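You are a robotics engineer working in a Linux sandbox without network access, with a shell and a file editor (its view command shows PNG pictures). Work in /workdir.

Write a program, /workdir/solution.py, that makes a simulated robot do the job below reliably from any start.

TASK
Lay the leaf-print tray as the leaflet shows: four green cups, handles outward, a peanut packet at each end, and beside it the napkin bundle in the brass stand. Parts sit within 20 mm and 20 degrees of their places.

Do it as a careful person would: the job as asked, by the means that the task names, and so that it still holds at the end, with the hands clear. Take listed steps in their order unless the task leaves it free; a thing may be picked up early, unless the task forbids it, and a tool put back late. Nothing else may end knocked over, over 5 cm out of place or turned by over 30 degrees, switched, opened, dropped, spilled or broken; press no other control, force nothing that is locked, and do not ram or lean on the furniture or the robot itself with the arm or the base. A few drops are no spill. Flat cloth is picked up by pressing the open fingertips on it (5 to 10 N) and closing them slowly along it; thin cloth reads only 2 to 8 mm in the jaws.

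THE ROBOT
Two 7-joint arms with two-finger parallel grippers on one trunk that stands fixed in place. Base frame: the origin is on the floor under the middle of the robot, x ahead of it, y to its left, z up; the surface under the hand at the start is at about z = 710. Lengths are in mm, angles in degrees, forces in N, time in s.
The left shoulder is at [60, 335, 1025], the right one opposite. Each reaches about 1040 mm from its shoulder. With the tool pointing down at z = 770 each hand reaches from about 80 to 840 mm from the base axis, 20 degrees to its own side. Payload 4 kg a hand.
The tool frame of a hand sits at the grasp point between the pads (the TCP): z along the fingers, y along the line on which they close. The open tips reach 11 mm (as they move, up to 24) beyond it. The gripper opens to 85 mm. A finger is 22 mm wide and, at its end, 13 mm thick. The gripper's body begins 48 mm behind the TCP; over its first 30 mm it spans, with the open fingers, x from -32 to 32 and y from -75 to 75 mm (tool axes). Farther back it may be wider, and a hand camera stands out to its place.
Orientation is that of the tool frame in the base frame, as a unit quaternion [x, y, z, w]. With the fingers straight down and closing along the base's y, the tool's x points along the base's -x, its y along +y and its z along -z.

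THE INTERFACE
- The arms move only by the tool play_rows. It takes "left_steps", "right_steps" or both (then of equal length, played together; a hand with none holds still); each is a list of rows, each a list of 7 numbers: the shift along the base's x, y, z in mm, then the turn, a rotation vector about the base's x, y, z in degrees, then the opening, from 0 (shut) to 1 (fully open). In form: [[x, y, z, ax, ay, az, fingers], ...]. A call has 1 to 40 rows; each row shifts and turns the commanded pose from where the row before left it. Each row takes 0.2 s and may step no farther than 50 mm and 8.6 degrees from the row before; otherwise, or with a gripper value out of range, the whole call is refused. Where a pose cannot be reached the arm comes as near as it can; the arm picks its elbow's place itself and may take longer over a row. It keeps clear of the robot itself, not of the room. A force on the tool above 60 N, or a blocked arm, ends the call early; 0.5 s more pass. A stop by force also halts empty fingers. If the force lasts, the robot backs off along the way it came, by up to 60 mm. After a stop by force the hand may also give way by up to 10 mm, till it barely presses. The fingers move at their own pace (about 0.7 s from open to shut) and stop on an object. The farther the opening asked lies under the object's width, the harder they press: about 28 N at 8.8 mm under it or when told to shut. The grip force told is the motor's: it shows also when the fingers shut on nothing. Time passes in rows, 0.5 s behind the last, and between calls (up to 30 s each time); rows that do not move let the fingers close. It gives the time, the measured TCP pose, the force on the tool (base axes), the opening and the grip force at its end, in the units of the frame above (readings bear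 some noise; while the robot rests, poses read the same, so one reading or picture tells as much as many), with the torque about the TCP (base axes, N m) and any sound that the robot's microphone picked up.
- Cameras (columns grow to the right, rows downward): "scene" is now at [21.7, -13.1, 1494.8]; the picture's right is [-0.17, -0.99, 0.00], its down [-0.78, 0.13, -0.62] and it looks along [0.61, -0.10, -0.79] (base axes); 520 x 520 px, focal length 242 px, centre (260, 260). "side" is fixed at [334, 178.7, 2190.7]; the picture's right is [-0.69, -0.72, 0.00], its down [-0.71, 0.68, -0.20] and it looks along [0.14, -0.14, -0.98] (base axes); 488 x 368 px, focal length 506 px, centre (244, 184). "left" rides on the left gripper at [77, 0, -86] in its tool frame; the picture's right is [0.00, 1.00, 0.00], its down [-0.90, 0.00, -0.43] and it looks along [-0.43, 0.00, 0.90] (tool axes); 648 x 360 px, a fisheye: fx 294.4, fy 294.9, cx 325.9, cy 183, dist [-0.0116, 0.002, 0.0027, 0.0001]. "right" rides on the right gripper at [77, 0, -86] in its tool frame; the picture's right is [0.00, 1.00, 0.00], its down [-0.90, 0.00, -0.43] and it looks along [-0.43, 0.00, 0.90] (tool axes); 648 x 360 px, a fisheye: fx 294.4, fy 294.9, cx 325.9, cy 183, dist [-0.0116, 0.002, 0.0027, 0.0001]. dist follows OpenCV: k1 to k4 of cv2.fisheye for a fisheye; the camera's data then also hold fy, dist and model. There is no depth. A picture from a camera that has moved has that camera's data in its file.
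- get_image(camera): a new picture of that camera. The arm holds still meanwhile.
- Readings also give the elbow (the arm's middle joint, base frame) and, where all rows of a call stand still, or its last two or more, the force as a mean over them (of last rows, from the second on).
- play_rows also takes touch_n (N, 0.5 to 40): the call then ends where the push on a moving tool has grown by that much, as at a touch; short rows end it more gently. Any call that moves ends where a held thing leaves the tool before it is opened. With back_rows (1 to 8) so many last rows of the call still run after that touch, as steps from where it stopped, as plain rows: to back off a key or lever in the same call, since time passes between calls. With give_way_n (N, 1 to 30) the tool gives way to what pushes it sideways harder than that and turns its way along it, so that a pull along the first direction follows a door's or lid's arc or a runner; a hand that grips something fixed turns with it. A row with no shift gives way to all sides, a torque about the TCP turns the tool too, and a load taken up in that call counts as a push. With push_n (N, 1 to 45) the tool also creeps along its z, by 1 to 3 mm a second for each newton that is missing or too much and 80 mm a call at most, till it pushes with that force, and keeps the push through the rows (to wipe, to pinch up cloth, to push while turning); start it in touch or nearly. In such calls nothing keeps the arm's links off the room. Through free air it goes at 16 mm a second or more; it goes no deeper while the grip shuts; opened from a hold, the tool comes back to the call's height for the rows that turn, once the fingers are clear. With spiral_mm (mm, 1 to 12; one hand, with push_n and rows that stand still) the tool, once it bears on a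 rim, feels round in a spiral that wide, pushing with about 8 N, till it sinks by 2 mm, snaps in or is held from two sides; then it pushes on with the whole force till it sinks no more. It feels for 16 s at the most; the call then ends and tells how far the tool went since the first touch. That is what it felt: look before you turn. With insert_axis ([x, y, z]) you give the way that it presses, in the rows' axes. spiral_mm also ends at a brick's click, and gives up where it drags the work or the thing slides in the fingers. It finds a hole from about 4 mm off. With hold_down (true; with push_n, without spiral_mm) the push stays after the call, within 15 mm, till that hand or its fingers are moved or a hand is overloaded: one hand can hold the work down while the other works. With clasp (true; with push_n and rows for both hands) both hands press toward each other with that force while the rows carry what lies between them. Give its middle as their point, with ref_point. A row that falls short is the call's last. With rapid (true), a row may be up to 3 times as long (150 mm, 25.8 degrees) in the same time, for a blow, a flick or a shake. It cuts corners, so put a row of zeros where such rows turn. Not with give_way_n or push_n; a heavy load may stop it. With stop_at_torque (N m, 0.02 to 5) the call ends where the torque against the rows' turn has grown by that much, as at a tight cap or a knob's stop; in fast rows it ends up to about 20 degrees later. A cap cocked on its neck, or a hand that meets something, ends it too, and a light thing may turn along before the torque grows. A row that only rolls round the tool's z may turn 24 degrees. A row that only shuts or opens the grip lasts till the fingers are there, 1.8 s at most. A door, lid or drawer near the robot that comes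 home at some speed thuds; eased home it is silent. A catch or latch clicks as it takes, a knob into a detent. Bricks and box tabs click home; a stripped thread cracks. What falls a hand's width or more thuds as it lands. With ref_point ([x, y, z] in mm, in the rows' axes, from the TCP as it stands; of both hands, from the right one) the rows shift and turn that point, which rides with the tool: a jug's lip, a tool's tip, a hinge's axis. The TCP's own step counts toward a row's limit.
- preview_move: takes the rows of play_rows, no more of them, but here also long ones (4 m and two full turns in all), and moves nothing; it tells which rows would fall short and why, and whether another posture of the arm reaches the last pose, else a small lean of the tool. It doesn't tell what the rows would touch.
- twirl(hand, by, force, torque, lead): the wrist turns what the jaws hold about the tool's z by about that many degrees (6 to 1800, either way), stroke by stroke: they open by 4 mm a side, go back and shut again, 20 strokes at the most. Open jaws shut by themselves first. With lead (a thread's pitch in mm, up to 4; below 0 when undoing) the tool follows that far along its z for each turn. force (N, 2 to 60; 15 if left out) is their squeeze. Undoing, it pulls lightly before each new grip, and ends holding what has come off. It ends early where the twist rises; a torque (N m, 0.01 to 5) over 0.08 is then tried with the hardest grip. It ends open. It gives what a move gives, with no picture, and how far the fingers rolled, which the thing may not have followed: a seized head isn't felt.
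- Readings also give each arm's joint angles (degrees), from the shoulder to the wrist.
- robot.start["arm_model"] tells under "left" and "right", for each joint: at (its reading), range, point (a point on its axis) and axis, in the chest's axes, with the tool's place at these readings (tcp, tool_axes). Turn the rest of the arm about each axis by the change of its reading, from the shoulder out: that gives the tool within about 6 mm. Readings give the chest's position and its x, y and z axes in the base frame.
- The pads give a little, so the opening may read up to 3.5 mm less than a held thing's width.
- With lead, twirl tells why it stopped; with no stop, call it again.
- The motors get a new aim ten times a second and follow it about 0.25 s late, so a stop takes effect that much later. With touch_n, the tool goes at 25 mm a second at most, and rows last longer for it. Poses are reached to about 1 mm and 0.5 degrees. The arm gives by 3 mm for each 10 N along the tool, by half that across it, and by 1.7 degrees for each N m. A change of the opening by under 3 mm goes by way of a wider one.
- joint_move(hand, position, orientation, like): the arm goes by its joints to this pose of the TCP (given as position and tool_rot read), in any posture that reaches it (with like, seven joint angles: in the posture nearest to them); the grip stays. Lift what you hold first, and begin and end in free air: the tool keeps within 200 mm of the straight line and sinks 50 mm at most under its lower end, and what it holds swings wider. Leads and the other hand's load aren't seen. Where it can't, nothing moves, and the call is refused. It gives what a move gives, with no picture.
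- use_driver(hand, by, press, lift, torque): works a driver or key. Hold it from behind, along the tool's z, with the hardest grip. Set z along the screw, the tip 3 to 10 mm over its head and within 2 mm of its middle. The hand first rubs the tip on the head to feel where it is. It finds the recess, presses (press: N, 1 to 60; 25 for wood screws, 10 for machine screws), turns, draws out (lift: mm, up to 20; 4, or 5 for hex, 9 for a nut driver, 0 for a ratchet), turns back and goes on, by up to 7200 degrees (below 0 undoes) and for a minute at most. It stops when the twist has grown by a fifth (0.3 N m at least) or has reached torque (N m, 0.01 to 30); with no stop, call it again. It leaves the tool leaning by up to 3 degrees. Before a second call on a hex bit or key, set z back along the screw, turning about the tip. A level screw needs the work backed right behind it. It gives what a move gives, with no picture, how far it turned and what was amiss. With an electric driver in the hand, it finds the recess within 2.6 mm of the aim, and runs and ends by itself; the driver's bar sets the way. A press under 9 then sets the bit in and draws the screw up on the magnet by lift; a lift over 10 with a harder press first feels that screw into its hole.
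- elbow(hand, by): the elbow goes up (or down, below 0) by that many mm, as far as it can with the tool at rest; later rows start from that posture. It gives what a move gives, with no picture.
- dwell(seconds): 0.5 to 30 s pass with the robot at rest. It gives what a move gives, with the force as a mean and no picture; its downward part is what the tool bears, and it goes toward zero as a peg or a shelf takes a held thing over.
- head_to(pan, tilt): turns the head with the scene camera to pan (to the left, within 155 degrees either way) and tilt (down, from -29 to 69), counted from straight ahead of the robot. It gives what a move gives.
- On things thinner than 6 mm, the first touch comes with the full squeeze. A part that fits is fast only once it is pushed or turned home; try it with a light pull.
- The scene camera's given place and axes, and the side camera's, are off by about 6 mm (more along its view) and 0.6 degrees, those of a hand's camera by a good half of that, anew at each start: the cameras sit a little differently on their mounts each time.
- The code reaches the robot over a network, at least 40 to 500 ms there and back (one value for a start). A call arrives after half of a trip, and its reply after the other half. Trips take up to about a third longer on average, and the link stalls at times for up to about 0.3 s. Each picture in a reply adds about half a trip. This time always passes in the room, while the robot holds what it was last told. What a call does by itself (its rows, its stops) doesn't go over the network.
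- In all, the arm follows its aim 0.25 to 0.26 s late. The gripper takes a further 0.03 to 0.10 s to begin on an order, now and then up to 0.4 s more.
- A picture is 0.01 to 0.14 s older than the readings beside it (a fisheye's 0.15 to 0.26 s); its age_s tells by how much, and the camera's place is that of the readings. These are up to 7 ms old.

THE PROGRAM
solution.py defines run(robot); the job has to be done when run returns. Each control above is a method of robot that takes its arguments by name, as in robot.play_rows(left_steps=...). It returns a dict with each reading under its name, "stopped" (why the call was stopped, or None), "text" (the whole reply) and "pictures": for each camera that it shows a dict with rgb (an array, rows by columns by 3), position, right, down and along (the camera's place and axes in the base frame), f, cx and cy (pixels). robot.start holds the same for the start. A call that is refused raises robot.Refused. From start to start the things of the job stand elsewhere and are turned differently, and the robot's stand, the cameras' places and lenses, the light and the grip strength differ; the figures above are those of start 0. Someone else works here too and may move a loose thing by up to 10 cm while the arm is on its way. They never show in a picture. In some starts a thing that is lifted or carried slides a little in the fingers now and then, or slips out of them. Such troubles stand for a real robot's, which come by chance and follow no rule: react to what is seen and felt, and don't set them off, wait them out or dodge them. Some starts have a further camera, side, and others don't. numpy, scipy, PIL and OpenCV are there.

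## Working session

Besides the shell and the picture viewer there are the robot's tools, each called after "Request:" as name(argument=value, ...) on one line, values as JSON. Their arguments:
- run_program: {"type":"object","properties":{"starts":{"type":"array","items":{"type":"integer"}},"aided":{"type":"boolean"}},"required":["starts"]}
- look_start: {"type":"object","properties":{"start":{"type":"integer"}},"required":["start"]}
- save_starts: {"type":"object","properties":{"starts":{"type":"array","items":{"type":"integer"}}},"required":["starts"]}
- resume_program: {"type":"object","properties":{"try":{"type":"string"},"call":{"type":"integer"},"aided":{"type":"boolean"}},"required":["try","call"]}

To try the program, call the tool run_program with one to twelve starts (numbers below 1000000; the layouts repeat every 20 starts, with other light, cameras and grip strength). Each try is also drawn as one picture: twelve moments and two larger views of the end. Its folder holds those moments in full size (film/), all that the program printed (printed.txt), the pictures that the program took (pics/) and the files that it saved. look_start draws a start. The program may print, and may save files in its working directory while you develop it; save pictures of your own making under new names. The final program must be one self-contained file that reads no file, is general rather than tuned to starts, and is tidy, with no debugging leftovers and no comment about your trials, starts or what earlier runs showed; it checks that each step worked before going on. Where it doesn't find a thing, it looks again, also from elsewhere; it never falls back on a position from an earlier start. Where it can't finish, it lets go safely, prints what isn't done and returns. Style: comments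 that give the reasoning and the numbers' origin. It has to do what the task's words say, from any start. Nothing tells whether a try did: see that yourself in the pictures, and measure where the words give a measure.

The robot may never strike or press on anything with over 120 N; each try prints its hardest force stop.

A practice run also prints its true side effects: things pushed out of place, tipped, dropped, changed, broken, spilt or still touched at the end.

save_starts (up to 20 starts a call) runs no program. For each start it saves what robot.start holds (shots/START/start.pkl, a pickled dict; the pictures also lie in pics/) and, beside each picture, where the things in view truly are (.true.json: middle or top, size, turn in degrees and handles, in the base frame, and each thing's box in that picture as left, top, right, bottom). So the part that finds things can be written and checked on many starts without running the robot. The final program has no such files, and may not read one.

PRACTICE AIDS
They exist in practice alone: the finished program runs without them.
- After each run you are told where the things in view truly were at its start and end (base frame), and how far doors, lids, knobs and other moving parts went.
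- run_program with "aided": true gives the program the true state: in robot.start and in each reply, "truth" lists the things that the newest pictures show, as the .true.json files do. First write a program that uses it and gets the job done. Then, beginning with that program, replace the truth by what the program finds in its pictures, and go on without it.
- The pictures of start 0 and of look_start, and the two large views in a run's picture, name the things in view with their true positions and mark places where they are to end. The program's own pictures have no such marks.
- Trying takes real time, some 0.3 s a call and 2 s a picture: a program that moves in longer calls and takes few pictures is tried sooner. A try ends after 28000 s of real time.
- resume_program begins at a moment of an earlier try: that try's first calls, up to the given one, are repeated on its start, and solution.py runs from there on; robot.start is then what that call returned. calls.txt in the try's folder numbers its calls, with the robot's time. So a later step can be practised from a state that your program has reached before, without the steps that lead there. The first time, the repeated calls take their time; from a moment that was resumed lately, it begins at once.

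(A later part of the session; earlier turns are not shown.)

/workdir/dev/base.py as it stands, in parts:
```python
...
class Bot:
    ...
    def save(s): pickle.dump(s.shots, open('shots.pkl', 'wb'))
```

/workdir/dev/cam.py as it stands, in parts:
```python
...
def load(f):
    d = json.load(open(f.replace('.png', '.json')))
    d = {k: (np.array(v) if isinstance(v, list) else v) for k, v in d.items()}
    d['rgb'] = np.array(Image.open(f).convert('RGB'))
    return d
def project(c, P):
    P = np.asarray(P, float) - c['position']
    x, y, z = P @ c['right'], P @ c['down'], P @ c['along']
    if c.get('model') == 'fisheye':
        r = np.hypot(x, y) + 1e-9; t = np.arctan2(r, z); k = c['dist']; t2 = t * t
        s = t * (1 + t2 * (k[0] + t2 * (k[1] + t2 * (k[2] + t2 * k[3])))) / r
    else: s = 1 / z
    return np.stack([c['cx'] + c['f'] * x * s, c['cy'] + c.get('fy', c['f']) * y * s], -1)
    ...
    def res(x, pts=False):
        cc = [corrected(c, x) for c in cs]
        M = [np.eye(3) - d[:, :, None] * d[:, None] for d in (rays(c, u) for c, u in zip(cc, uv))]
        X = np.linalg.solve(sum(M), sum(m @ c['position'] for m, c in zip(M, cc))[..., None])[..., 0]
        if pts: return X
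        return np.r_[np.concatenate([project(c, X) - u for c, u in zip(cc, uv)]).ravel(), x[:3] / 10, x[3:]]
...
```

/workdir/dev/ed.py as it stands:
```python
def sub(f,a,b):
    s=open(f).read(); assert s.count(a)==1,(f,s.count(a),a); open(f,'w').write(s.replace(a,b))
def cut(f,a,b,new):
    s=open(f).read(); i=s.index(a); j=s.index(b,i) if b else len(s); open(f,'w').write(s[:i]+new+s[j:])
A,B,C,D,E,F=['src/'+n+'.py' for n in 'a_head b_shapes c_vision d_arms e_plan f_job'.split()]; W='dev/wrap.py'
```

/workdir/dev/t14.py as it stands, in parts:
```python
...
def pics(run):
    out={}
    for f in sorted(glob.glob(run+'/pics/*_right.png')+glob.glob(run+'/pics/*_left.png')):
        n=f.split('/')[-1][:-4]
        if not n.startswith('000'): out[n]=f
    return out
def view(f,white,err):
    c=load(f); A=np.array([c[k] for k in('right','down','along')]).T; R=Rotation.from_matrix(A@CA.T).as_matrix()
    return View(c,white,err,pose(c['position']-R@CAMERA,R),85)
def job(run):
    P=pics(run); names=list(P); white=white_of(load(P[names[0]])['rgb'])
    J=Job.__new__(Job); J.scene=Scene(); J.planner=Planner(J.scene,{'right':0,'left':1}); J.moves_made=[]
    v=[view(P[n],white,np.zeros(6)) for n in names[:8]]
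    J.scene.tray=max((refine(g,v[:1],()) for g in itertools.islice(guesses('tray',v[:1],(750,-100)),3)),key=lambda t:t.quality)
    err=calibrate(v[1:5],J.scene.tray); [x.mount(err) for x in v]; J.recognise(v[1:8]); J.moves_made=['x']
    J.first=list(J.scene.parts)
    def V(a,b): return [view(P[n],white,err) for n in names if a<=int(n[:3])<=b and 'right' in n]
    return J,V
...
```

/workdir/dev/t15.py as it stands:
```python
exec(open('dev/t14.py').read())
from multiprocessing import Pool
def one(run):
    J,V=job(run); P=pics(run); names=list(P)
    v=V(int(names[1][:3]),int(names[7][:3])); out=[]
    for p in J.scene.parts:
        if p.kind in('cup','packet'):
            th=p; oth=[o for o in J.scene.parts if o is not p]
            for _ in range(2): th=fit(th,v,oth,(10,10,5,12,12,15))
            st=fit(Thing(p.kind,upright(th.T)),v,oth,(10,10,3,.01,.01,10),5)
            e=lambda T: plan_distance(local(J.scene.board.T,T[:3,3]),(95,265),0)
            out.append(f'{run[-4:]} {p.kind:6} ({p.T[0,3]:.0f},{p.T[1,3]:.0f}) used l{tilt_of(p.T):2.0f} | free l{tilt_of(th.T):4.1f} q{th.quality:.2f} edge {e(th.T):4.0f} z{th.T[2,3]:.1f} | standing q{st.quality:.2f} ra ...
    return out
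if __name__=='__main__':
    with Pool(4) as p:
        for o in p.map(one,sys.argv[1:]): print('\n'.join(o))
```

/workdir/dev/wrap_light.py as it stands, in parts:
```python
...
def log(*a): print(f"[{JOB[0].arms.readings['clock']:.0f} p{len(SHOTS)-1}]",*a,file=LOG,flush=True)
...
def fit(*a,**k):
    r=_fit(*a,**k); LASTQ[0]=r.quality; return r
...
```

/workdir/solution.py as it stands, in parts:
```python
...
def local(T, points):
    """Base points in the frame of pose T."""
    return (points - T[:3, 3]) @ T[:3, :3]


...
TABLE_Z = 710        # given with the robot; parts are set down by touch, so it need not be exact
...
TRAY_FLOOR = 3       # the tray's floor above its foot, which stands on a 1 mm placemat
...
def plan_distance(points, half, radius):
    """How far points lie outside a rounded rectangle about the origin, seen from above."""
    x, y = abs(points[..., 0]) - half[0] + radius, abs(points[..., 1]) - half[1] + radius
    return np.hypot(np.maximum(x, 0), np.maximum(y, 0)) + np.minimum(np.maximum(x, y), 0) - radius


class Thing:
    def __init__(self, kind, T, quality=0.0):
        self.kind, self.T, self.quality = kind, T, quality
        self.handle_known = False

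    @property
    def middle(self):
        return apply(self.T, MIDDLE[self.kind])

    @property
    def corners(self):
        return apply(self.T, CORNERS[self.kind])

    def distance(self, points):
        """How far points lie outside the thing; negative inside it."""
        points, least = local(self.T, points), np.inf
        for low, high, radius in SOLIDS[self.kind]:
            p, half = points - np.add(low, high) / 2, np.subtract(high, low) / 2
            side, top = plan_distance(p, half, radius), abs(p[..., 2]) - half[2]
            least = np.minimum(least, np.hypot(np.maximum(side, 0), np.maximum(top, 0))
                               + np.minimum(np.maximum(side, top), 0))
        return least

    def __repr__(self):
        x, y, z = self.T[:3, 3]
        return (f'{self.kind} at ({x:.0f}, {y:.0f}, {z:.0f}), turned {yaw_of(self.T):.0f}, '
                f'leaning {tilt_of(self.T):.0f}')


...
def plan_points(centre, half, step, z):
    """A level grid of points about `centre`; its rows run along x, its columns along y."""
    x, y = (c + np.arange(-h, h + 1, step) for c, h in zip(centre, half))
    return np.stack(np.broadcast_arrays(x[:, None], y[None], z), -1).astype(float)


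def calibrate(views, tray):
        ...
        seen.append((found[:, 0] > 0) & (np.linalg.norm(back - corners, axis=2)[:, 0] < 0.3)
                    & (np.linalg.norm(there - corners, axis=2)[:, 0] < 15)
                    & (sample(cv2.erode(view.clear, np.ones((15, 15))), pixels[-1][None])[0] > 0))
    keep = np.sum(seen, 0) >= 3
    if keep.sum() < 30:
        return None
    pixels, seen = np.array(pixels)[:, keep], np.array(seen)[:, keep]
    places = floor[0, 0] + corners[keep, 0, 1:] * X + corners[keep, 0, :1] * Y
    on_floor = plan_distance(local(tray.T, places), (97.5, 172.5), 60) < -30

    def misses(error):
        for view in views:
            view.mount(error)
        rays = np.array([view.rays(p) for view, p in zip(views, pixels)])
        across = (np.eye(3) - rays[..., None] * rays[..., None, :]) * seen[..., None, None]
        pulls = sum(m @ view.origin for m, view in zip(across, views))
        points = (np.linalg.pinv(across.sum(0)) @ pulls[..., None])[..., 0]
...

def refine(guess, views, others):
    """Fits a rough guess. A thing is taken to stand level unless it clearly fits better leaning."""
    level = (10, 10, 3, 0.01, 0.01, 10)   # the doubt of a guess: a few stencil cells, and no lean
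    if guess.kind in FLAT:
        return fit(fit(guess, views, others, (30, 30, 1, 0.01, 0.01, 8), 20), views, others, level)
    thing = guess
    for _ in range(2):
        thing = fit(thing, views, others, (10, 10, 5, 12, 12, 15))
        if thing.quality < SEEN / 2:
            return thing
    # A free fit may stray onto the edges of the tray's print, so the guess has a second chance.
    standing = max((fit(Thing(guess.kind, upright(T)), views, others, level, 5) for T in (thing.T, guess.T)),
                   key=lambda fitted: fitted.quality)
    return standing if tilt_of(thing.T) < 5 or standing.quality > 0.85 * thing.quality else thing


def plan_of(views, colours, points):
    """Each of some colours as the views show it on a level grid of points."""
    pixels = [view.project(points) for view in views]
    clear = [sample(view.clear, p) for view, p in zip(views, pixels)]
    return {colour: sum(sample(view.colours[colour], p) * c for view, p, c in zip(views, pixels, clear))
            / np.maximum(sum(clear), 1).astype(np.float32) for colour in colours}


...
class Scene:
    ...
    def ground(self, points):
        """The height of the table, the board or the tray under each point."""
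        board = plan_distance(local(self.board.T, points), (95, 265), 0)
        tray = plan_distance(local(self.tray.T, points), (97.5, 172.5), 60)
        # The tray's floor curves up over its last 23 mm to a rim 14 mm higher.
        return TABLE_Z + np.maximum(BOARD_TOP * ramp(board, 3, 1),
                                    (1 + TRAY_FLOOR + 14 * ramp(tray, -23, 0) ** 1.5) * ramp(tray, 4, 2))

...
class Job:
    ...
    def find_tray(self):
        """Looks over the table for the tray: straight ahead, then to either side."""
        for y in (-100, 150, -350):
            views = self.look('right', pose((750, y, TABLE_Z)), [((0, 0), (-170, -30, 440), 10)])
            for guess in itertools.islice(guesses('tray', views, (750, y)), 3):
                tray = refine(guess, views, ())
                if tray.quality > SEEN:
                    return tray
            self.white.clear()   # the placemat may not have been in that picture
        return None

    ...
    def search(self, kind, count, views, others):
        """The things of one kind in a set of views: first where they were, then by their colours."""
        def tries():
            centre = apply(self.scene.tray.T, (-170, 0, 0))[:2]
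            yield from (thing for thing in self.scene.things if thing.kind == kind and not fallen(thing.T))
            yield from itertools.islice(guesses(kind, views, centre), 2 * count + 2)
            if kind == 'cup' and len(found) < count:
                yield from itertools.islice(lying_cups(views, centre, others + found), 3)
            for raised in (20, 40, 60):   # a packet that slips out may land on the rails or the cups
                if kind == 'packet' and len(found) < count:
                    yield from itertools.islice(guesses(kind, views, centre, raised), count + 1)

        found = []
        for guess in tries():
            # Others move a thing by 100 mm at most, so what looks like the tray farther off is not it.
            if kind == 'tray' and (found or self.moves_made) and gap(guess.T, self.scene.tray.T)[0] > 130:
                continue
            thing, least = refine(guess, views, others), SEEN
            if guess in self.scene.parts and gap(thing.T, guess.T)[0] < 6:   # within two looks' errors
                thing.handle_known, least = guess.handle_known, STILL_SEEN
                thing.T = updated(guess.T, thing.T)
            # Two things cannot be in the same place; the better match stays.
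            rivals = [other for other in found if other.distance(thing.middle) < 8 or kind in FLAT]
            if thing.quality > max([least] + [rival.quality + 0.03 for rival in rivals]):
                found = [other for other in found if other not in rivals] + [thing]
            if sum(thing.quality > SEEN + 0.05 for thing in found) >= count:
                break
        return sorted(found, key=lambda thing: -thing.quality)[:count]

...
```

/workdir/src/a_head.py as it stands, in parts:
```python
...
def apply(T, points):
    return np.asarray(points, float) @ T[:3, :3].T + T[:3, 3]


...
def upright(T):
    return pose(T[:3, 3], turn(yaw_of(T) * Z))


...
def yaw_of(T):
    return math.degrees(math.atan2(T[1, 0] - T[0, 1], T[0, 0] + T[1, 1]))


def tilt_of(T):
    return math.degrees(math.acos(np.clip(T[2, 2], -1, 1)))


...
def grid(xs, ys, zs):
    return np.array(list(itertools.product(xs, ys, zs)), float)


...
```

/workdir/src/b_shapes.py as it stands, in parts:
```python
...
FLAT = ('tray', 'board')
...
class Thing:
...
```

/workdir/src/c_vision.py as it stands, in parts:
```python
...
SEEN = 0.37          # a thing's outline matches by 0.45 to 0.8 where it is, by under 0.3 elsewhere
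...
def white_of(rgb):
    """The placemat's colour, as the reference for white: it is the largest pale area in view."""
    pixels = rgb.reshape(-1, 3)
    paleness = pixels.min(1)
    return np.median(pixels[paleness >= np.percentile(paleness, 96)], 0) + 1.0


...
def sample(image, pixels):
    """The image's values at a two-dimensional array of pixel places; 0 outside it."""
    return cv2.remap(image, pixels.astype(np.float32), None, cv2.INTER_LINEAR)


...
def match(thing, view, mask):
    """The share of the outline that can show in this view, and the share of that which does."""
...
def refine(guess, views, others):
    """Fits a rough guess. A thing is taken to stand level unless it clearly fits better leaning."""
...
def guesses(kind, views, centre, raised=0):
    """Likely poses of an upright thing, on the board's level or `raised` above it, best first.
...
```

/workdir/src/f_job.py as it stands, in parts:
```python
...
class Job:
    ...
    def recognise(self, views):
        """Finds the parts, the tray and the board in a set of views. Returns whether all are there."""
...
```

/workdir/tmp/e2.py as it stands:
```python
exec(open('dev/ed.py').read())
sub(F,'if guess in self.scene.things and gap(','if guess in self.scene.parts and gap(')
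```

```bash
cd /workdir && cat > dev/t16.py <<'EOF'
exec(open('dev/t14.py').read())
for run in sys.argv[1:]:
    P=pics(run); names=list(P); white=white_of(load(P[names[0]])['rgb']); v=[view(P[names[0]],white,np.zeros(6))]
    out=[]
    for g in itertools.islice(guesses('tray',v,(750,-100)),3):
        t=refine(g,v,()); out.append(f'({t.T[0,3]:.0f},{t.T[1,3]:.0f},{t.T[2,3]:.0f},{yaw_of(t.T):.0f}) q{t.quality:.2f} sh{match(t,v[0],v[0].clear)[0]:.2f}')
    print(run[-4:],' | '.join(out))
EOF
python3 dev/t16.py runs/028_start40*
sed -i 's/J.scene.tray=max((refine(g,v\[:1\],()) for g in itertools.islice(guesses(.tray.,v\[:1\],(750,-100)),3)),key=lambda t:t.quality)/J.scene.tray=next(t for t in (refine(g,v[:1],()) for g in itertools.islice(guesses("tray",v[:1],(750,-100)),3)) if t.quality>SEEN)/; s/J.moves_made=\[\]/J.moves_made=[]; J.stubborn=set()/; s/J.moves_made=\[.x.\]$/J.moves_made=["x"]; J.stubborn=set()/' dev/t14.py; sed -i 's/Pool(4)/Pool(2)/' dev/t15.py
OMP_NUM_THREADS=1 python3 dev/t15.py runs/028_start40* > tmp/lean.txt; awk '{for(i=1;i<=NF;i++) if($i=="edge"){e=$(i+1);break}; if(e>-12) print}' tmp/lean.txt; echo; awk '{for(i=1;i<=NF;i++) if($i=="edge"){e=$(i+1);break}; if(e<=-12) print}' tmp/lean.txt | sed 's/.*free l *//' | awk '{print $1}' | sort -n | tail -8 | tr '\n' ' '
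```

```text
4003 (819,-170,709,1) q0.53 sh1.00 | (568,-177,711,1) q0.31 sh0.82 | (579,-640,710,-33) q0.11 sh0.70
4005 (917,-73,708,1) q0.54 sh1.00 | (917,-73,708,1) q0.54 sh1.00 | (917,-73,708,1) q0.54 sh1.00
4008 (868,-119,713,2) q0.54 sh1.00 | (580,-658,710,-38) q0.06 sh0.82 | (561,-176,710,8) q0.14 sh0.81
4009 (708,-71,707,1) q0.54 sh1.00 | (935,-11,710,1) q0.43 sh0.75 | (708,-71,707,1) q0.54 sh1.00
4012 (761,-174,709,1) q0.60 sh1.00 | (511,-159,710,1) q0.63 sh0.36 | (761,-174,709,1) q0.60 sh1.00
4013 (916,-18,707,2) q0.54 sh1.00 | (916,-18,707,2) q0.54 sh1.00 | (916,-18,707,2) q0.54 sh1.00
4014 (865,-118,703,3) q0.46 sh1.00 | (865,-118,703,3) q0.46 sh1.00 | (581,-642,710,-36) q0.03 sh0.70
4015 (861,-65,712,0) q0.52 sh1.00 | (861,-65,712,0) q0.52 sh1.00 | (861,-65,712,0) q0.52 sh1.00
4016 (924,-112,707,2) q0.55 sh1.00 | (617,-162,710,-82) q0.10 sh0.96 | (588,-644,710,-37) q0.04 sh0.83
4017 (864,-62,707,1) q0.49 sh1.00 | (864,-62,707,1) q0.50 sh1.00 | (864,-62,707,1) q0.49 sh1.00
4018 (765,-64,710,0) q0.55 sh1.00 | (516,-102,710,1) q0.50 sh0.54 | (516,-102,710,1) q0.50 sh0.54
4019 (577,-643,710,-34) q0.04 sh0.66 | (565,-149,710,57) q0.09 sh0.69 | (873,-479,709,-89) q0.34 sh1.00
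4003 cup    (579,-389) used l17 | free l16.9 q0.72 edge    4 z716.7 | standing q0.42 ratio 0.59 edge    8 z718.8
4003 cup    (619,-187) used l 0 | free l 0.3 q0.69 edge   -2 z717.2 | standing q0.69 ratio 1.00 edge   -2 z717.2
4005 cup    (712,-114) used l 0 | free l 0.5 q0.73 edge   -5 z717.6 | standing q0.73 ratio 1.00 edge   -5 z717.7
4005 cup    (703,-266) used l 0 | free l 0.4 q0.71 edge   -7 z717.4 | standing q0.72 ratio 1.01 edge   -7 z717.4
4005 cup    (562,-275) used l18 | free l18.0 q0.72 edge    3 z717.0 | standing q0.39 ratio 0.53 edge    9 z718.0
4005 cup    (518,-83) used l14 | free l14.0 q0.69 edge    9 z715.4 | standing q0.38 ratio 0.55 edge   14 z717.3
4005 packet (652,253) used l 0 | free l 1.6 q0.71 edge   -4 z719.1 | standing q0.69 ratio 0.98 edge   -4 z719.0
4008 cup    (498,-319) used l12 | free l12.2 q0.72 edge   13 z715.0 | standing q0.54 ratio 0.75 edge   25 z710.7
4008 cup    (465,-127) used l15 | free l14.8 q0.67 edge    7 z715.8 | standing q0.34 ratio 0.51 edge   13 z716.4
4008 cup    (673,-259) used l13 | free l13.4 q0.56 edge   11 z714.7 | standing q0.33 ratio 0.58 edge   23 z712.4
4009 cup    (441,-288) used l14 | free l13.8 q0.70 edge    9 z715.2 | standing q0.42 ratio 0.60 edge   14 z716.4
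4009 cup    (353,-266) used l 0 | free l 0.2 q0.71 edge  -11 z717.3 | standing q0.71 ratio 1.00 edge  -11 z717.3
4009 packet (506,244) used l 0 | free l 1.6 q0.70 edge   -2 z718.3 | standing q0.69 ratio 1.00 edge   -2 z718.2
4012 cup    (424,-393) used l14 | free l13.7 q0.75 edge    9 z715.3 | standing q0.52 ratio 0.69 edge   21 z711.1
4012 cup    (568,-174) used l 0 | free l 0.4 q0.70 edge   -2 z717.0 | standing q0.70 ratio 1.00 edge   -2 z717.0
4012 cup    (572,-345) used l19 | free l18.6 q0.60 edge    2 z716.5 | standing q0.27 ratio 0.44 edge    7 z718.2
4013 cup    (526,-229) used l16 | free l16.5 q0.69 edge    5 z714.7 | standing q0.29 ratio 0.42 edge   11 z715.2
4013 packet (645,295) used l14 | free l14.0 q0.64 edge   15 z714.9 | standing q0.47 ratio 0.73 edge   20 z718.9
4014 cup    (487,-280) used l 0 | free l 0.3 q0.62 edge   -8 z715.5 | standing q0.63 ratio 1.00 edge   -8 z715.5
4014 cup    (661,-326) used l 0 | free l 0.4 q0.56 edge   -8 z715.3 | standing q0.57 ratio 1.00 edge   -8 z715.3
4014 cup    (677,-134) used l15 | free l14.6 q0.47 edge    8 z712.6 | standing q0.35 ratio 0.74 edge   24 z713.2
4014 packet (659,209) used l10 | free l15.3 q0.52 edge   14 z712.5 | standing q0.38 ratio 0.73 edge   19 z715.2
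4015 cup    (666,-102) used l 0 | free l 0.3 q0.70 edge   -5 z716.7 | standing q0.70 ratio 1.00 edge   -5 z716.7
4015 cup    (673,-266) used l20 | free l19.5 q0.63 edge    1 z716.6 | standing q0.25 ratio 0.39 edge    5 z718.7
4015 packet (597,235) used l 0 | free l 1.5 q0.69 edge  -10 z717.6 | standing q0.67 ratio 0.97 edge  -10 z717.4
4016 cup    (523,-349) used l12 | free l12.0 q0.69 edge   15 z712.6 | standing q0.42 ratio 0.60 edge   25 z712.2
4016 cup    (529,-171) used l15 | free l14.7 q0.63 edge    8 z714.2 | standing q0.50 ratio 0.79 edge   23 z711.3
4016 cup    (733,-192) used l16 | free l15.8 q0.46 edge    6 z714.6 | standing q0.24 ratio 0.52 edge   10 z715.6
4017 cup    (497,-285) used l13 | free l13.5 q0.66 edge    9 z713.9 | standing q0.49 ratio 0.73 edge   22 z709.2
4017 cup    (465,-65) used l12 | free l12.2 q0.58 edge   12 z713.7 | standing q0.45 ratio 0.78 edge   25 z710.9
4017 cup    (652,-184) used l 0 | free l 0.4 q0.57 edge   -7 z716.0 | standing q0.58 ratio 1.01 edge   -7 z715.9
4017 cup    (680,-100) used l12 | free l11.9 q0.49 edge   15 z713.2 | standing q0.38 ratio 0.79 edge   28 z714.5
4018 cup    (451,-279) used l 0 | free l 0.3 q0.71 edge   -6 z718.1 | standing q0.72 ratio 1.01 edge   -6 z718.1
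4018 cup    (558,-132) used l 0 | free l 0.3 q0.65 edge  -11 z717.3 | standing q0.64 ratio 0.99 edge  -11 z717.3
4018 cup    (585,-250) used l11 | free l11.5 q0.56 edge   16 z714.2 | standing q0.41 ratio 0.72 edge   28 z713.2

1.6 1.7 1.7 1.8 2.0 2.1 2.4 2.4 
```

```bash
cd /workdir && head -20 runs/028_start4019/calls.txt | cut -c1-150; cat > dev/t17.py <<'EOF'
exec(open('dev/t14.py').read())
ims=[]
for run,k in (('runs/028_start4019',0),('runs/028_start4019',1),('runs/028_start4012',0)):
    P=pics(run); names=list(P); rgb=load(P[names[k]])['rgb']; white=white_of(rgb); v=view(P[names[k]],white,np.zeros(6))
    print(white)
    ims.append(np.hstack([rgb,np.repeat((v.colours['print']*255).astype(np.uint8)[...,None],3,2)]))
Image.fromarray(np.vstack(ims)).save('tmp/t17.png')
J,V=job('runs/028_start4005'); P=pics('runs/028_start4005'); names=list(P)
v=V(int(names[15][:3]),int(names[19][:3])); print(len(v))
for p in J.scene.parts:
    if p.kind=='cup' and p.T[0,3]<540:
        oth=[o for o in J.scene.parts if o.kind=='bundle']; th=p
        for _ in range(2): th=fit(th,v,oth,(10,10,5,12,12,15)); print(th,th.quality)
        for T in (th.T,p.T):
            s=fit(Thing('cup',upright(T)),v,oth,(10,10,3,.01,.01,10),5); print(s,s.quality)
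        print([round(match(th,x,x.clear)[0],2) for x in v])
EOF
python3 dev/t17.py
```

```text
1 5.8 s joint_move
2 15.1 s joint_move
3 16.3 s play_rows
4 16.4 s get_image
5 18.9 s joint_move
6 20.1 s play_rows
7 20.2 s get_image
8 24.2 s joint_move
9 25.4 s play_rows
10 25.5 s get_image
11 28.5 s joint_move
12 29.7 s play_rows
13 29.8 s get_image
14 33.2 s joint_move
15 34.4 s play_rows
16 34.5 s get_image
17 44.5 s joint_move
18 45.7 s play_rows
19 45.8 s get_image
20 49.2 s joint_move
[173. 179. 172.]
[178. 182. 173.]
[200. 213. 201.]
5
cup at (519, -83, 716), turned -97, leaning 14 0.6457668096241128
cup at (519, -83, 716), turned -96, leaning 14 0.6375156765163869
cup at (503, -83, 714), turned -96, leaning 0 0.6045764112975028
cup at (503, -83, 714), turned -98, leaning 0 0.6069154502536938
[np.float64(0.0), np.float64(0.0), np.float64(0.2), np.float64(1.0), np.float64(0.83)]
```

View /workdir/tmp/t17.png

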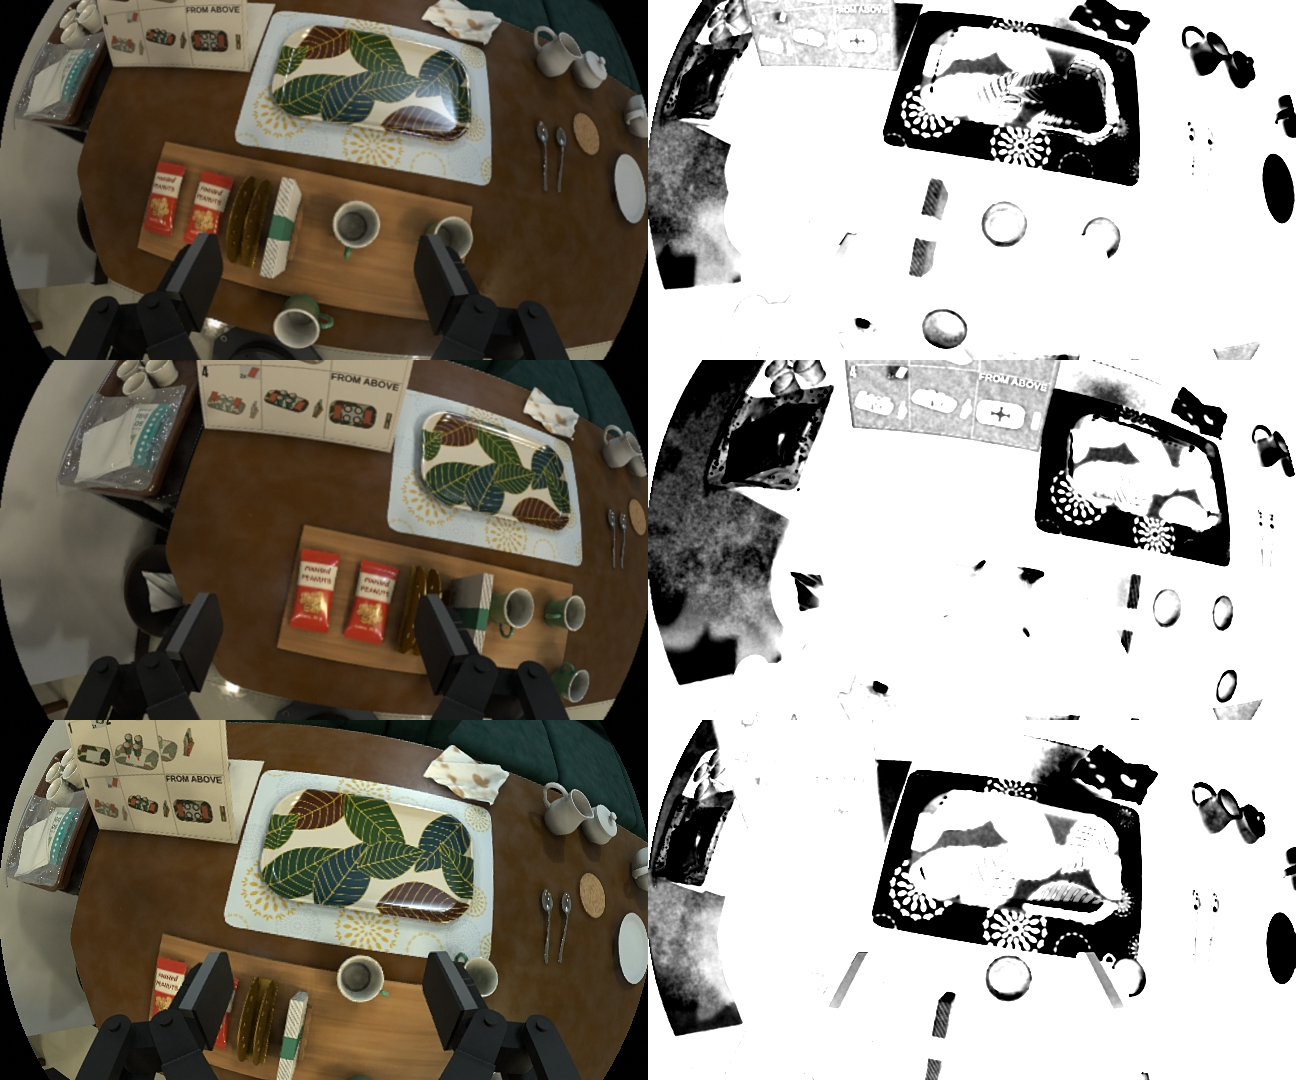

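```bash
cd /workdir && cat > dev/t16.py <<'EOF'
exec(open('dev/t14.py').read())
for run in sys.argv[1:]:
  P=pics(run); names=list(P)
  for k in (0,1,2):
    white=white_of(load(P[names[k]])['rgb']); v=[view(P[names[k]],white,np.zeros(6))]
    out={}
    for g in itertools.islice(guesses('tray',v,(750,-100)),6):
        t=refine(g,v,()); inside=apply(t.T,grid(range(-70,71,5),range(-140,141,5),(3,)))[None]
        gr=sample(v[0].colours['green'],v[0].project(inside)).mean()
        if t.quality>.3: out[round(t.T[0,3]/20),round(t.T[1,3]/20)]=f'({t.T[0,3]:.0f},{t.T[1,3]:.0f}) q{t.quality:.2f} sh{match(t,v[0],v[0].clear)[0]:.2f} g{gr:.2f}'
    print(run[-4:],k,' | '.join(out.values()))
EOF
python3 dev/t16.py runs/028_start40*
```

```text
4003 0 (819,-170) q0.53 sh1.00 g0.55 | (568,-177) q0.31 sh0.82 g0.02 | (567,-132) q0.34 sh0.73 g0.02 | (568,-192) q0.31 sh0.84 g0.02
4003 1 (817,-171) q0.58 sh0.94 g0.60 | (851,-480) q0.40 sh0.89 g0.00
4003 2 (817,-170) q0.53 sh1.00 g0.60
4005 0 (917,-73) q0.54 sh1.00 g0.60
4005 1 (912,-76) q0.57 sh0.93 g0.60 | (946,-386) q0.38 sh0.90 g0.00
4005 2 (914,-75) q0.53 sh1.00 g0.60
4008 0 (868,-119) q0.54 sh1.00 g0.57 | (890,-441) q0.33 sh1.00 g0.00
4008 1 (862,-122) q0.56 sh0.93 g0.59 | (901,-439) q0.41 sh0.88 g0.00 | (884,-439) q0.46 sh0.82 g0.00
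4008 2 (861,-122) q0.49 sh1.00 g0.60
4009 0 (708,-71) q0.54 sh1.00 g0.60 | (936,-18) q0.43 sh0.76 g0.11 | (936,6) q0.42 sh0.73 g0.13
4009 1 (707,-73) q0.54 sh0.94 g0.60 | (734,-382) q0.40 sh0.85 g0.00
4009 2 (708,-72) q0.52 sh1.00 g0.60
4012 0 (761,-174) q0.60 sh1.00 g0.60 | (511,-159) q0.63 sh0.36 g0.02 | (511,-124) q0.56 sh0.43 g0.02 | (512,-192) q0.45 sh0.46 g0.02
4012 1 (760,-173) q0.58 sh0.94 g0.60 | (794,-484) q0.40 sh0.89 g0.00
4012 2 (761,-172) q0.53 sh1.00 g0.61
4013 0 (916,-18) q0.54 sh1.00 g0.61
4013 1 (912,-22) q0.54 sh0.93 g0.61
4013 2 (912,-21) q0.48 sh1.00 g0.59
4014 0 (865,-118) q0.46 sh1.00 g0.55
4014 1 (859,-122) q0.54 sh0.93 g0.59 | (890,-430) q0.42 sh0.81 g0.00 | (889,-430) q0.42 sh0.81 g0.00
4014 2 (860,-121) q0.46 sh1.00 g0.57
4015 0 (861,-65) q0.52 sh1.00 g0.59
4015 1 (858,-68) q0.56 sh0.93 g0.59 | (897,-382) q0.37 sh0.94 g0.00
4015 2 (858,-67) q0.48 sh1.00 g0.59
4016 0 (924,-112) q0.55 sh1.00 g0.57
4016 1 (916,-115) q0.57 sh0.93 g0.59 | (957,-426) q0.40 sh0.86 g0.00
4016 2 (916,-114) q0.51 sh1.00 g0.58
4017 0 (864,-62) q0.49 sh1.00 g0.57
4017 1 (860,-66) q0.53 sh0.93 g0.59 | (894,-375) q0.37 sh0.91 g0.00
4017 2 (860,-65) q0.46 sh1.00 g0.57
4018 0 (765,-64) q0.55 sh1.00 g0.59 | (516,-102) q0.50 sh0.54 g0.03 | (515,-71) q0.43 sh0.64 g0.03
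4018 1 (762,-66) q0.57 sh0.94 g0.60 | (793,-376) q0.39 sh0.89 g0.00
4018 2 (764,-66) q0.49 sh1.00 g0.58
4019 0 (873,-479) q0.34 sh1.00 g0.00
4019 1 (860,-175) q0.48 sh1.00 g0.60
4019 2 (859,-168) q0.55 sh0.94 g0.59 | (892,-479) q0.40 sh0.85 g0.00
```

```bash
cd /workdir && cat > dev/t18.py <<'EOF'
exec(open('dev/t14.py').read())
import re
from multiprocessing import Pool
OUT=[]; _refine=refine
def refine(guess,views,others,*a):
    r=_refine(guess,views,others,*a)
    if guess.kind not in FLAT and r.quality>SEEN:
        th=guess
        for _ in range(2): th=fit(th,views,others,(10,10,5,12,12,15))
        if tilt_of(th.T)>=5: OUT.append(f'{r} q{r.quality:.2f} || free {th} q{th.quality:.2f}')
    return r
def one(run):
    J,V=job(run); P=pics(run); names=list(P); res=[]
    ends=[int(m.group(1)) for m in re.finditer(r'p(\d+)\] recognise',open(run+'/log.txt').read())]
    for a,e in zip(ends,ends[1:]):
        if e-a<5: continue
        OUT.clear(); J.scene.parts=[]
        ok=J.recognise(V(int(names[e-4][:3]),int(names[e][:3])))
        res+= [f'{run[-4:]} p{e} {o}' for o in OUT]
        if not ok: res.append(f'{run[-4:]} p{e} incomplete {len(J.scene.parts)}')
    return res
if __name__=='__main__':
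    with Pool(2) as p:
        for o in p.map(one,sys.argv[1:]):
            if o: print('\n'.join(o))
EOF
time OMP_NUM_THREADS=1 python3 dev/t18.py runs/028_start40* | sed 's/, turned/ t/g; s/, leaning/ l/g'; grep "cup at (4[56]" runs/027_start217/log.txt | cut -c1-130 | head -5
```

```text
4003 p40 stand at (818, -437, 711) t 1 l 0 q0.61 || free stand at (818, -439, 710) t -1 l 8 q0.53
4005 p19 cup at (563, -275, 717) t -2 l 18 q0.74 || free cup at (563, -275, 717) t -2 l 18 q0.74
4005 p19 cup at (503, -83, 714) t 2 l 0 q0.61 || free cup at (519, -83, 716) t 2 l 14 q0.65
4005 p62 stand at (916, -336, 711) t 1 l 0 q0.64 || free stand at (916, -338, 710) t -0 l 9 q0.59
4005 p80 stand at (916, -336, 711) t 1 l 0 q0.66 || free stand at (916, -338, 711) t -0 l 9 q0.62
4008 p43 stand at (867, -387, 711) t -179 l 0 q0.67 || free stand at (867, -387, 712) t -179 l 8 q0.57
4009 p22 cup at (434, -294, 714) t -4 l 12 q0.74 || free cup at (434, -294, 714) t -4 l 12 q0.74
4009 p46 stand at (717, -337, 711) t 1 l 0 q0.61 || free stand at (718, -338, 711) t -0 l 8 q0.57
4009 p57 stand at (718, -337, 710) t 1 l 0 q0.61 || free stand at (718, -338, 710) t 0 l 8 q0.59
4013 p31 packet at (645, 295, 715) t -73 l 14 q0.64 || free packet at (645, 295, 715) t -73 l 14 q0.64
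4013 p39 packet at (645, 296, 715) t -73 l 14 q0.64 || free packet at (645, 296, 715) t -73 l 14 q0.64
4013 p47 stand at (917, -284, 709) t 1 l 0 q0.47 || free stand at (916, -293, 701) t -6 l 18 q0.41
4013 p47 packet at (645, 296, 715) t -73 l 14 q0.64 || free packet at (645, 296, 715) t -73 l 14 q0.64
4013 p47 incomplete 7
4013 p58 stand at (916, -283, 711) t 1 l 0 q0.64 || free stand at (916, -285, 711) t -0 l 8 q0.61
4014 p24 stand at (573, 2, 715) t -180 l 0 q0.53 || free stand at (573, 3, 715) t -179 l 5 q0.56
4014 p24 packet at (660, 208, 713) t 9 l 14 q0.53 || free packet at (660, 208, 713) t 9 l 14 q0.53
4014 p32 cup at (818, -82, 712) t 1 l 0 q0.38 || free cup at (826, -70, 718) t 0 l 14 q0.36
4014 p32 stand at (867, -385, 709) t -179 l 0 q0.61 || free stand at (866, -385, 711) t -178 l 6 q0.63
4014 p32 packet at (659, 209, 712) t 9 l 14 q0.53 || free packet at (659, 209, 712) t 9 l 14 q0.53
4014 p40 packet at (660, 209, 712) t 8 l 14 q0.53 || free packet at (660, 209, 712) t 8 l 14 q0.53
4015 p51 stand at (867, -335, 710) t 1 l 0 q0.59 || free stand at (867, -336, 710) t -0 l 8 q0.57
4016 p27 cup at (870, -77, 713) t -1 l 0 q0.50 || free cup at (867, -73, 714) t -1 l 5 q0.45
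4016 p33 cup at (870, -77, 714) t -1 l 0 q0.53 || free cup at (865, -68, 717) t -1 l 10 q0.45
4016 p41 cup at (870, -77, 713) t 0 l 0 q0.52 || free cup at (866, -69, 717) t -3 l 9 q0.45
4016 p49 cup at (870, -77, 713) t 0 l 0 q0.53 || free cup at (864, -68, 718) t -1 l 11 q0.45
4017 p24 stand at (581, 56, 717) t -4 l 0 q0.51 || free stand at (581, 57, 717) t -3 l 5 q0.53
4017 p32 stand at (865, -338, 710) t -179 l 0 q0.58 || free stand at (864, -338, 712) t -179 l 5 q0.58
4017 p40 stand at (865, -339, 708) t 1 l 0 q0.39 || free stand at (866, -344, 702) t -3 l 13 q0.38
4017 p40 stand at (865, -339, 708) t -179 l 0 q0.39 || free stand at (866, -344, 702) t 177 l 13 q0.38
4017 p40 incomplete 7
4018 p40 stand at (765, -335, 713) t -179 l 0 q0.67 || free stand at (765, -335, 714) t -179 l 6 q0.65
4018 p55 stand at (766, -335, 712) t 1 l 0 q0.64 || free stand at (766, -336, 711) t -0 l 7 q0.55
[55 p7]      cup at (466, -65, 716), turned -51, leaning 13 q0.65 err [ 0.9 -2.   0.4] yaw -1 truetilt 13
[115 p13]      cup at (452, -64, 718), turned -49, leaning 0 q0.57 err [-5.5 -1.2  1.5] yaw 1 truetilt 13
[146 p16]      cup at (466, -64, 715), turned -51, leaning 13 q0.62 err [ 0.6 -1.6 -0.4] yaw -1 truetilt 13
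[311 p29]      cup at (452, -64, 718), turned -49, leaning 0 q0.57 err [-5.5 -1.2  1.5] yaw 1 truetilt 13
[346 p32] MOVE cup at (452, -64, 718), turned -49, leaning 0 -> [ 905.  -109.2  714. ] yaw 1 tip 0 | right pitch 58 tcp [-2.1 -2.1
real	2m8.722s
user	3m57.716s
sys	0m0.502s
```

```bash
cd /workdir && cat > tmp/e3.py <<'EOF'
exec(open('dev/ed.py').read())
sub(B,'''class Thing:
''','''def off_tray(tray, points):
    """How far points lie outside the tray's rim, seen from above."""
    return plan_distance(local(tray.T, points), (97.5, 172.5), 60)


class Thing:
''')
sub(C,"on_floor = plan_distance(local(tray.T, places), (97.5, 172.5), 60) < -30","on_floor = off_tray(tray, places) < -30")
sub(E,"tray = plan_distance(local(self.tray.T, points), (97.5, 172.5), 60)","tray = off_tray(self.tray, points)")
sub(C,'''def refine(guess, views, others):
    """Fits a rough guess. A thing is taken to stand level unless it clearly fits better leaning."""
''','''def refine(guess, views, others, may_lean=False):
    """Fits a rough guess. A thing is taken to stand level unless it fits better leaning.

    Stray edges can fake a lean, so it has to fit clearly better unless a lean is to be expected.
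    """
''')
sub(C,'''    return standing if tilt_of(thing.T) < 5 or standing.quality > 0.85 * thing.quality else thing
''','''    leans = tilt_of(thing.T) > 5 and standing.quality < (1 if may_lean else 0.85) * thing.quality
    return thing if leans else standing
''')
sub(F,'''            thing, least = refine(guess, views, others), SEEN
''','''            # A cup that stands half off the board leans by 9 degrees or more.
            may_lean = kind == 'cup' and off_tray(self.scene.tray, guess.middle) > 0
            thing, least = refine(guess, views, others, may_lean), SEEN
''')
sub(F,'''        """Looks over the table for the tray: straight ahead, then to either side."""
''','''        """Looks over the table for the tray: straight ahead, then to either side.

        The table beside the placemat can match its outline too, but is not green. The leaves cover
        0.6 of the tray's floor, and glare may hide half of them.
        """
''')
sub(F,'''                if tray.quality > SEEN:
                    return tray
''','''                floor = plan_points(tray.T[:2, 3], (70, 140), 5, TABLE_Z + TRAY_FLOOR)
                if tray.quality > SEEN and plan_of(views, ['green'], floor)['green'].mean() > 0.3:
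                    return tray
''')
EOF
python3 tmp/e3.py && cat src/*.py > solution.py && awk 'length>110{print FILENAME": "FNR}' solution.py; cat > dev/t19.py <<'EOF'
exec(open('dev/t14.py').read())
for run in sys.argv[1:]:
    P=pics(run); names=list(P); J=Job.__new__(Job); J.white={}; it=iter(names)
    def look(*a):
        f=P[next(it)]; return [view(f,white_of(load(f)['rgb']),np.zeros(6))]
    J.look=look; print(run[-4:],J.find_tray(),next(it))
J,V=job('runs/028_start4005'); names=list(pics('runs/028_start4005'))
print(J.recognise(V(int(names[15][:3]),int(names[19][:3])))); [print(p) for p in J.scene.things]
EOF
python3 dev/t19.py runs/028_start40*
```

```text
4003 tray at (819, -170, 709), turned 1, leaning 0 010_right
4005 tray at (917, -73, 708), turned 1, leaning 0 010_right
4008 tray at (868, -119, 713), turned 2, leaning 0 010_right
4009 tray at (708, -71, 707), turned 1, leaning 0 010_right
4012 tray at (761, -174, 709), turned 1, leaning 0 009_right
4013 tray at (916, -18, 707), turned 2, leaning 0 010_right
4014 tray at (865, -118, 703), turned 3, leaning 0 010_right
4015 tray at (861, -65, 712), turned 0, leaning 0 010_right
4016 tray at (924, -112, 707), turned 2, leaning 0 010_right
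4017 tray at (864, -62, 707), turned 1, leaning 0 010_right
4018 tray at (765, -64, 710), turned 0, leaning 0 010_right
4019 tray at (861, -175, 705), turned 2, leaning 0 014_right
True
tray at (910, -71, 711), turned 1, leaning 0
board at (622, -8, 710), turned -0, leaning 0
bundle at (623, 8, 718), turned -0, leaning 0
cup at (562, -275, 717), turned 135, leaning 18
cup at (664, -114, 718), turned -27, leaning 0
cup at (952, -31, 714), turned 0, leaning 0
cup at (519, -83, 716), turned -99, leaning 14
stand at (623, 65, 718), turned 0, leaning 0
packet at (652, 253, 718), turned 175, leaning 0
packet at (622, 135, 718), turned -2, leaning 0
```

```bash
cd /workdir && cat src/*.py dev/wrap_light.py > solution.py && python3 -c "import solution" && rm -f log.txt
```

```text
(no output)
```

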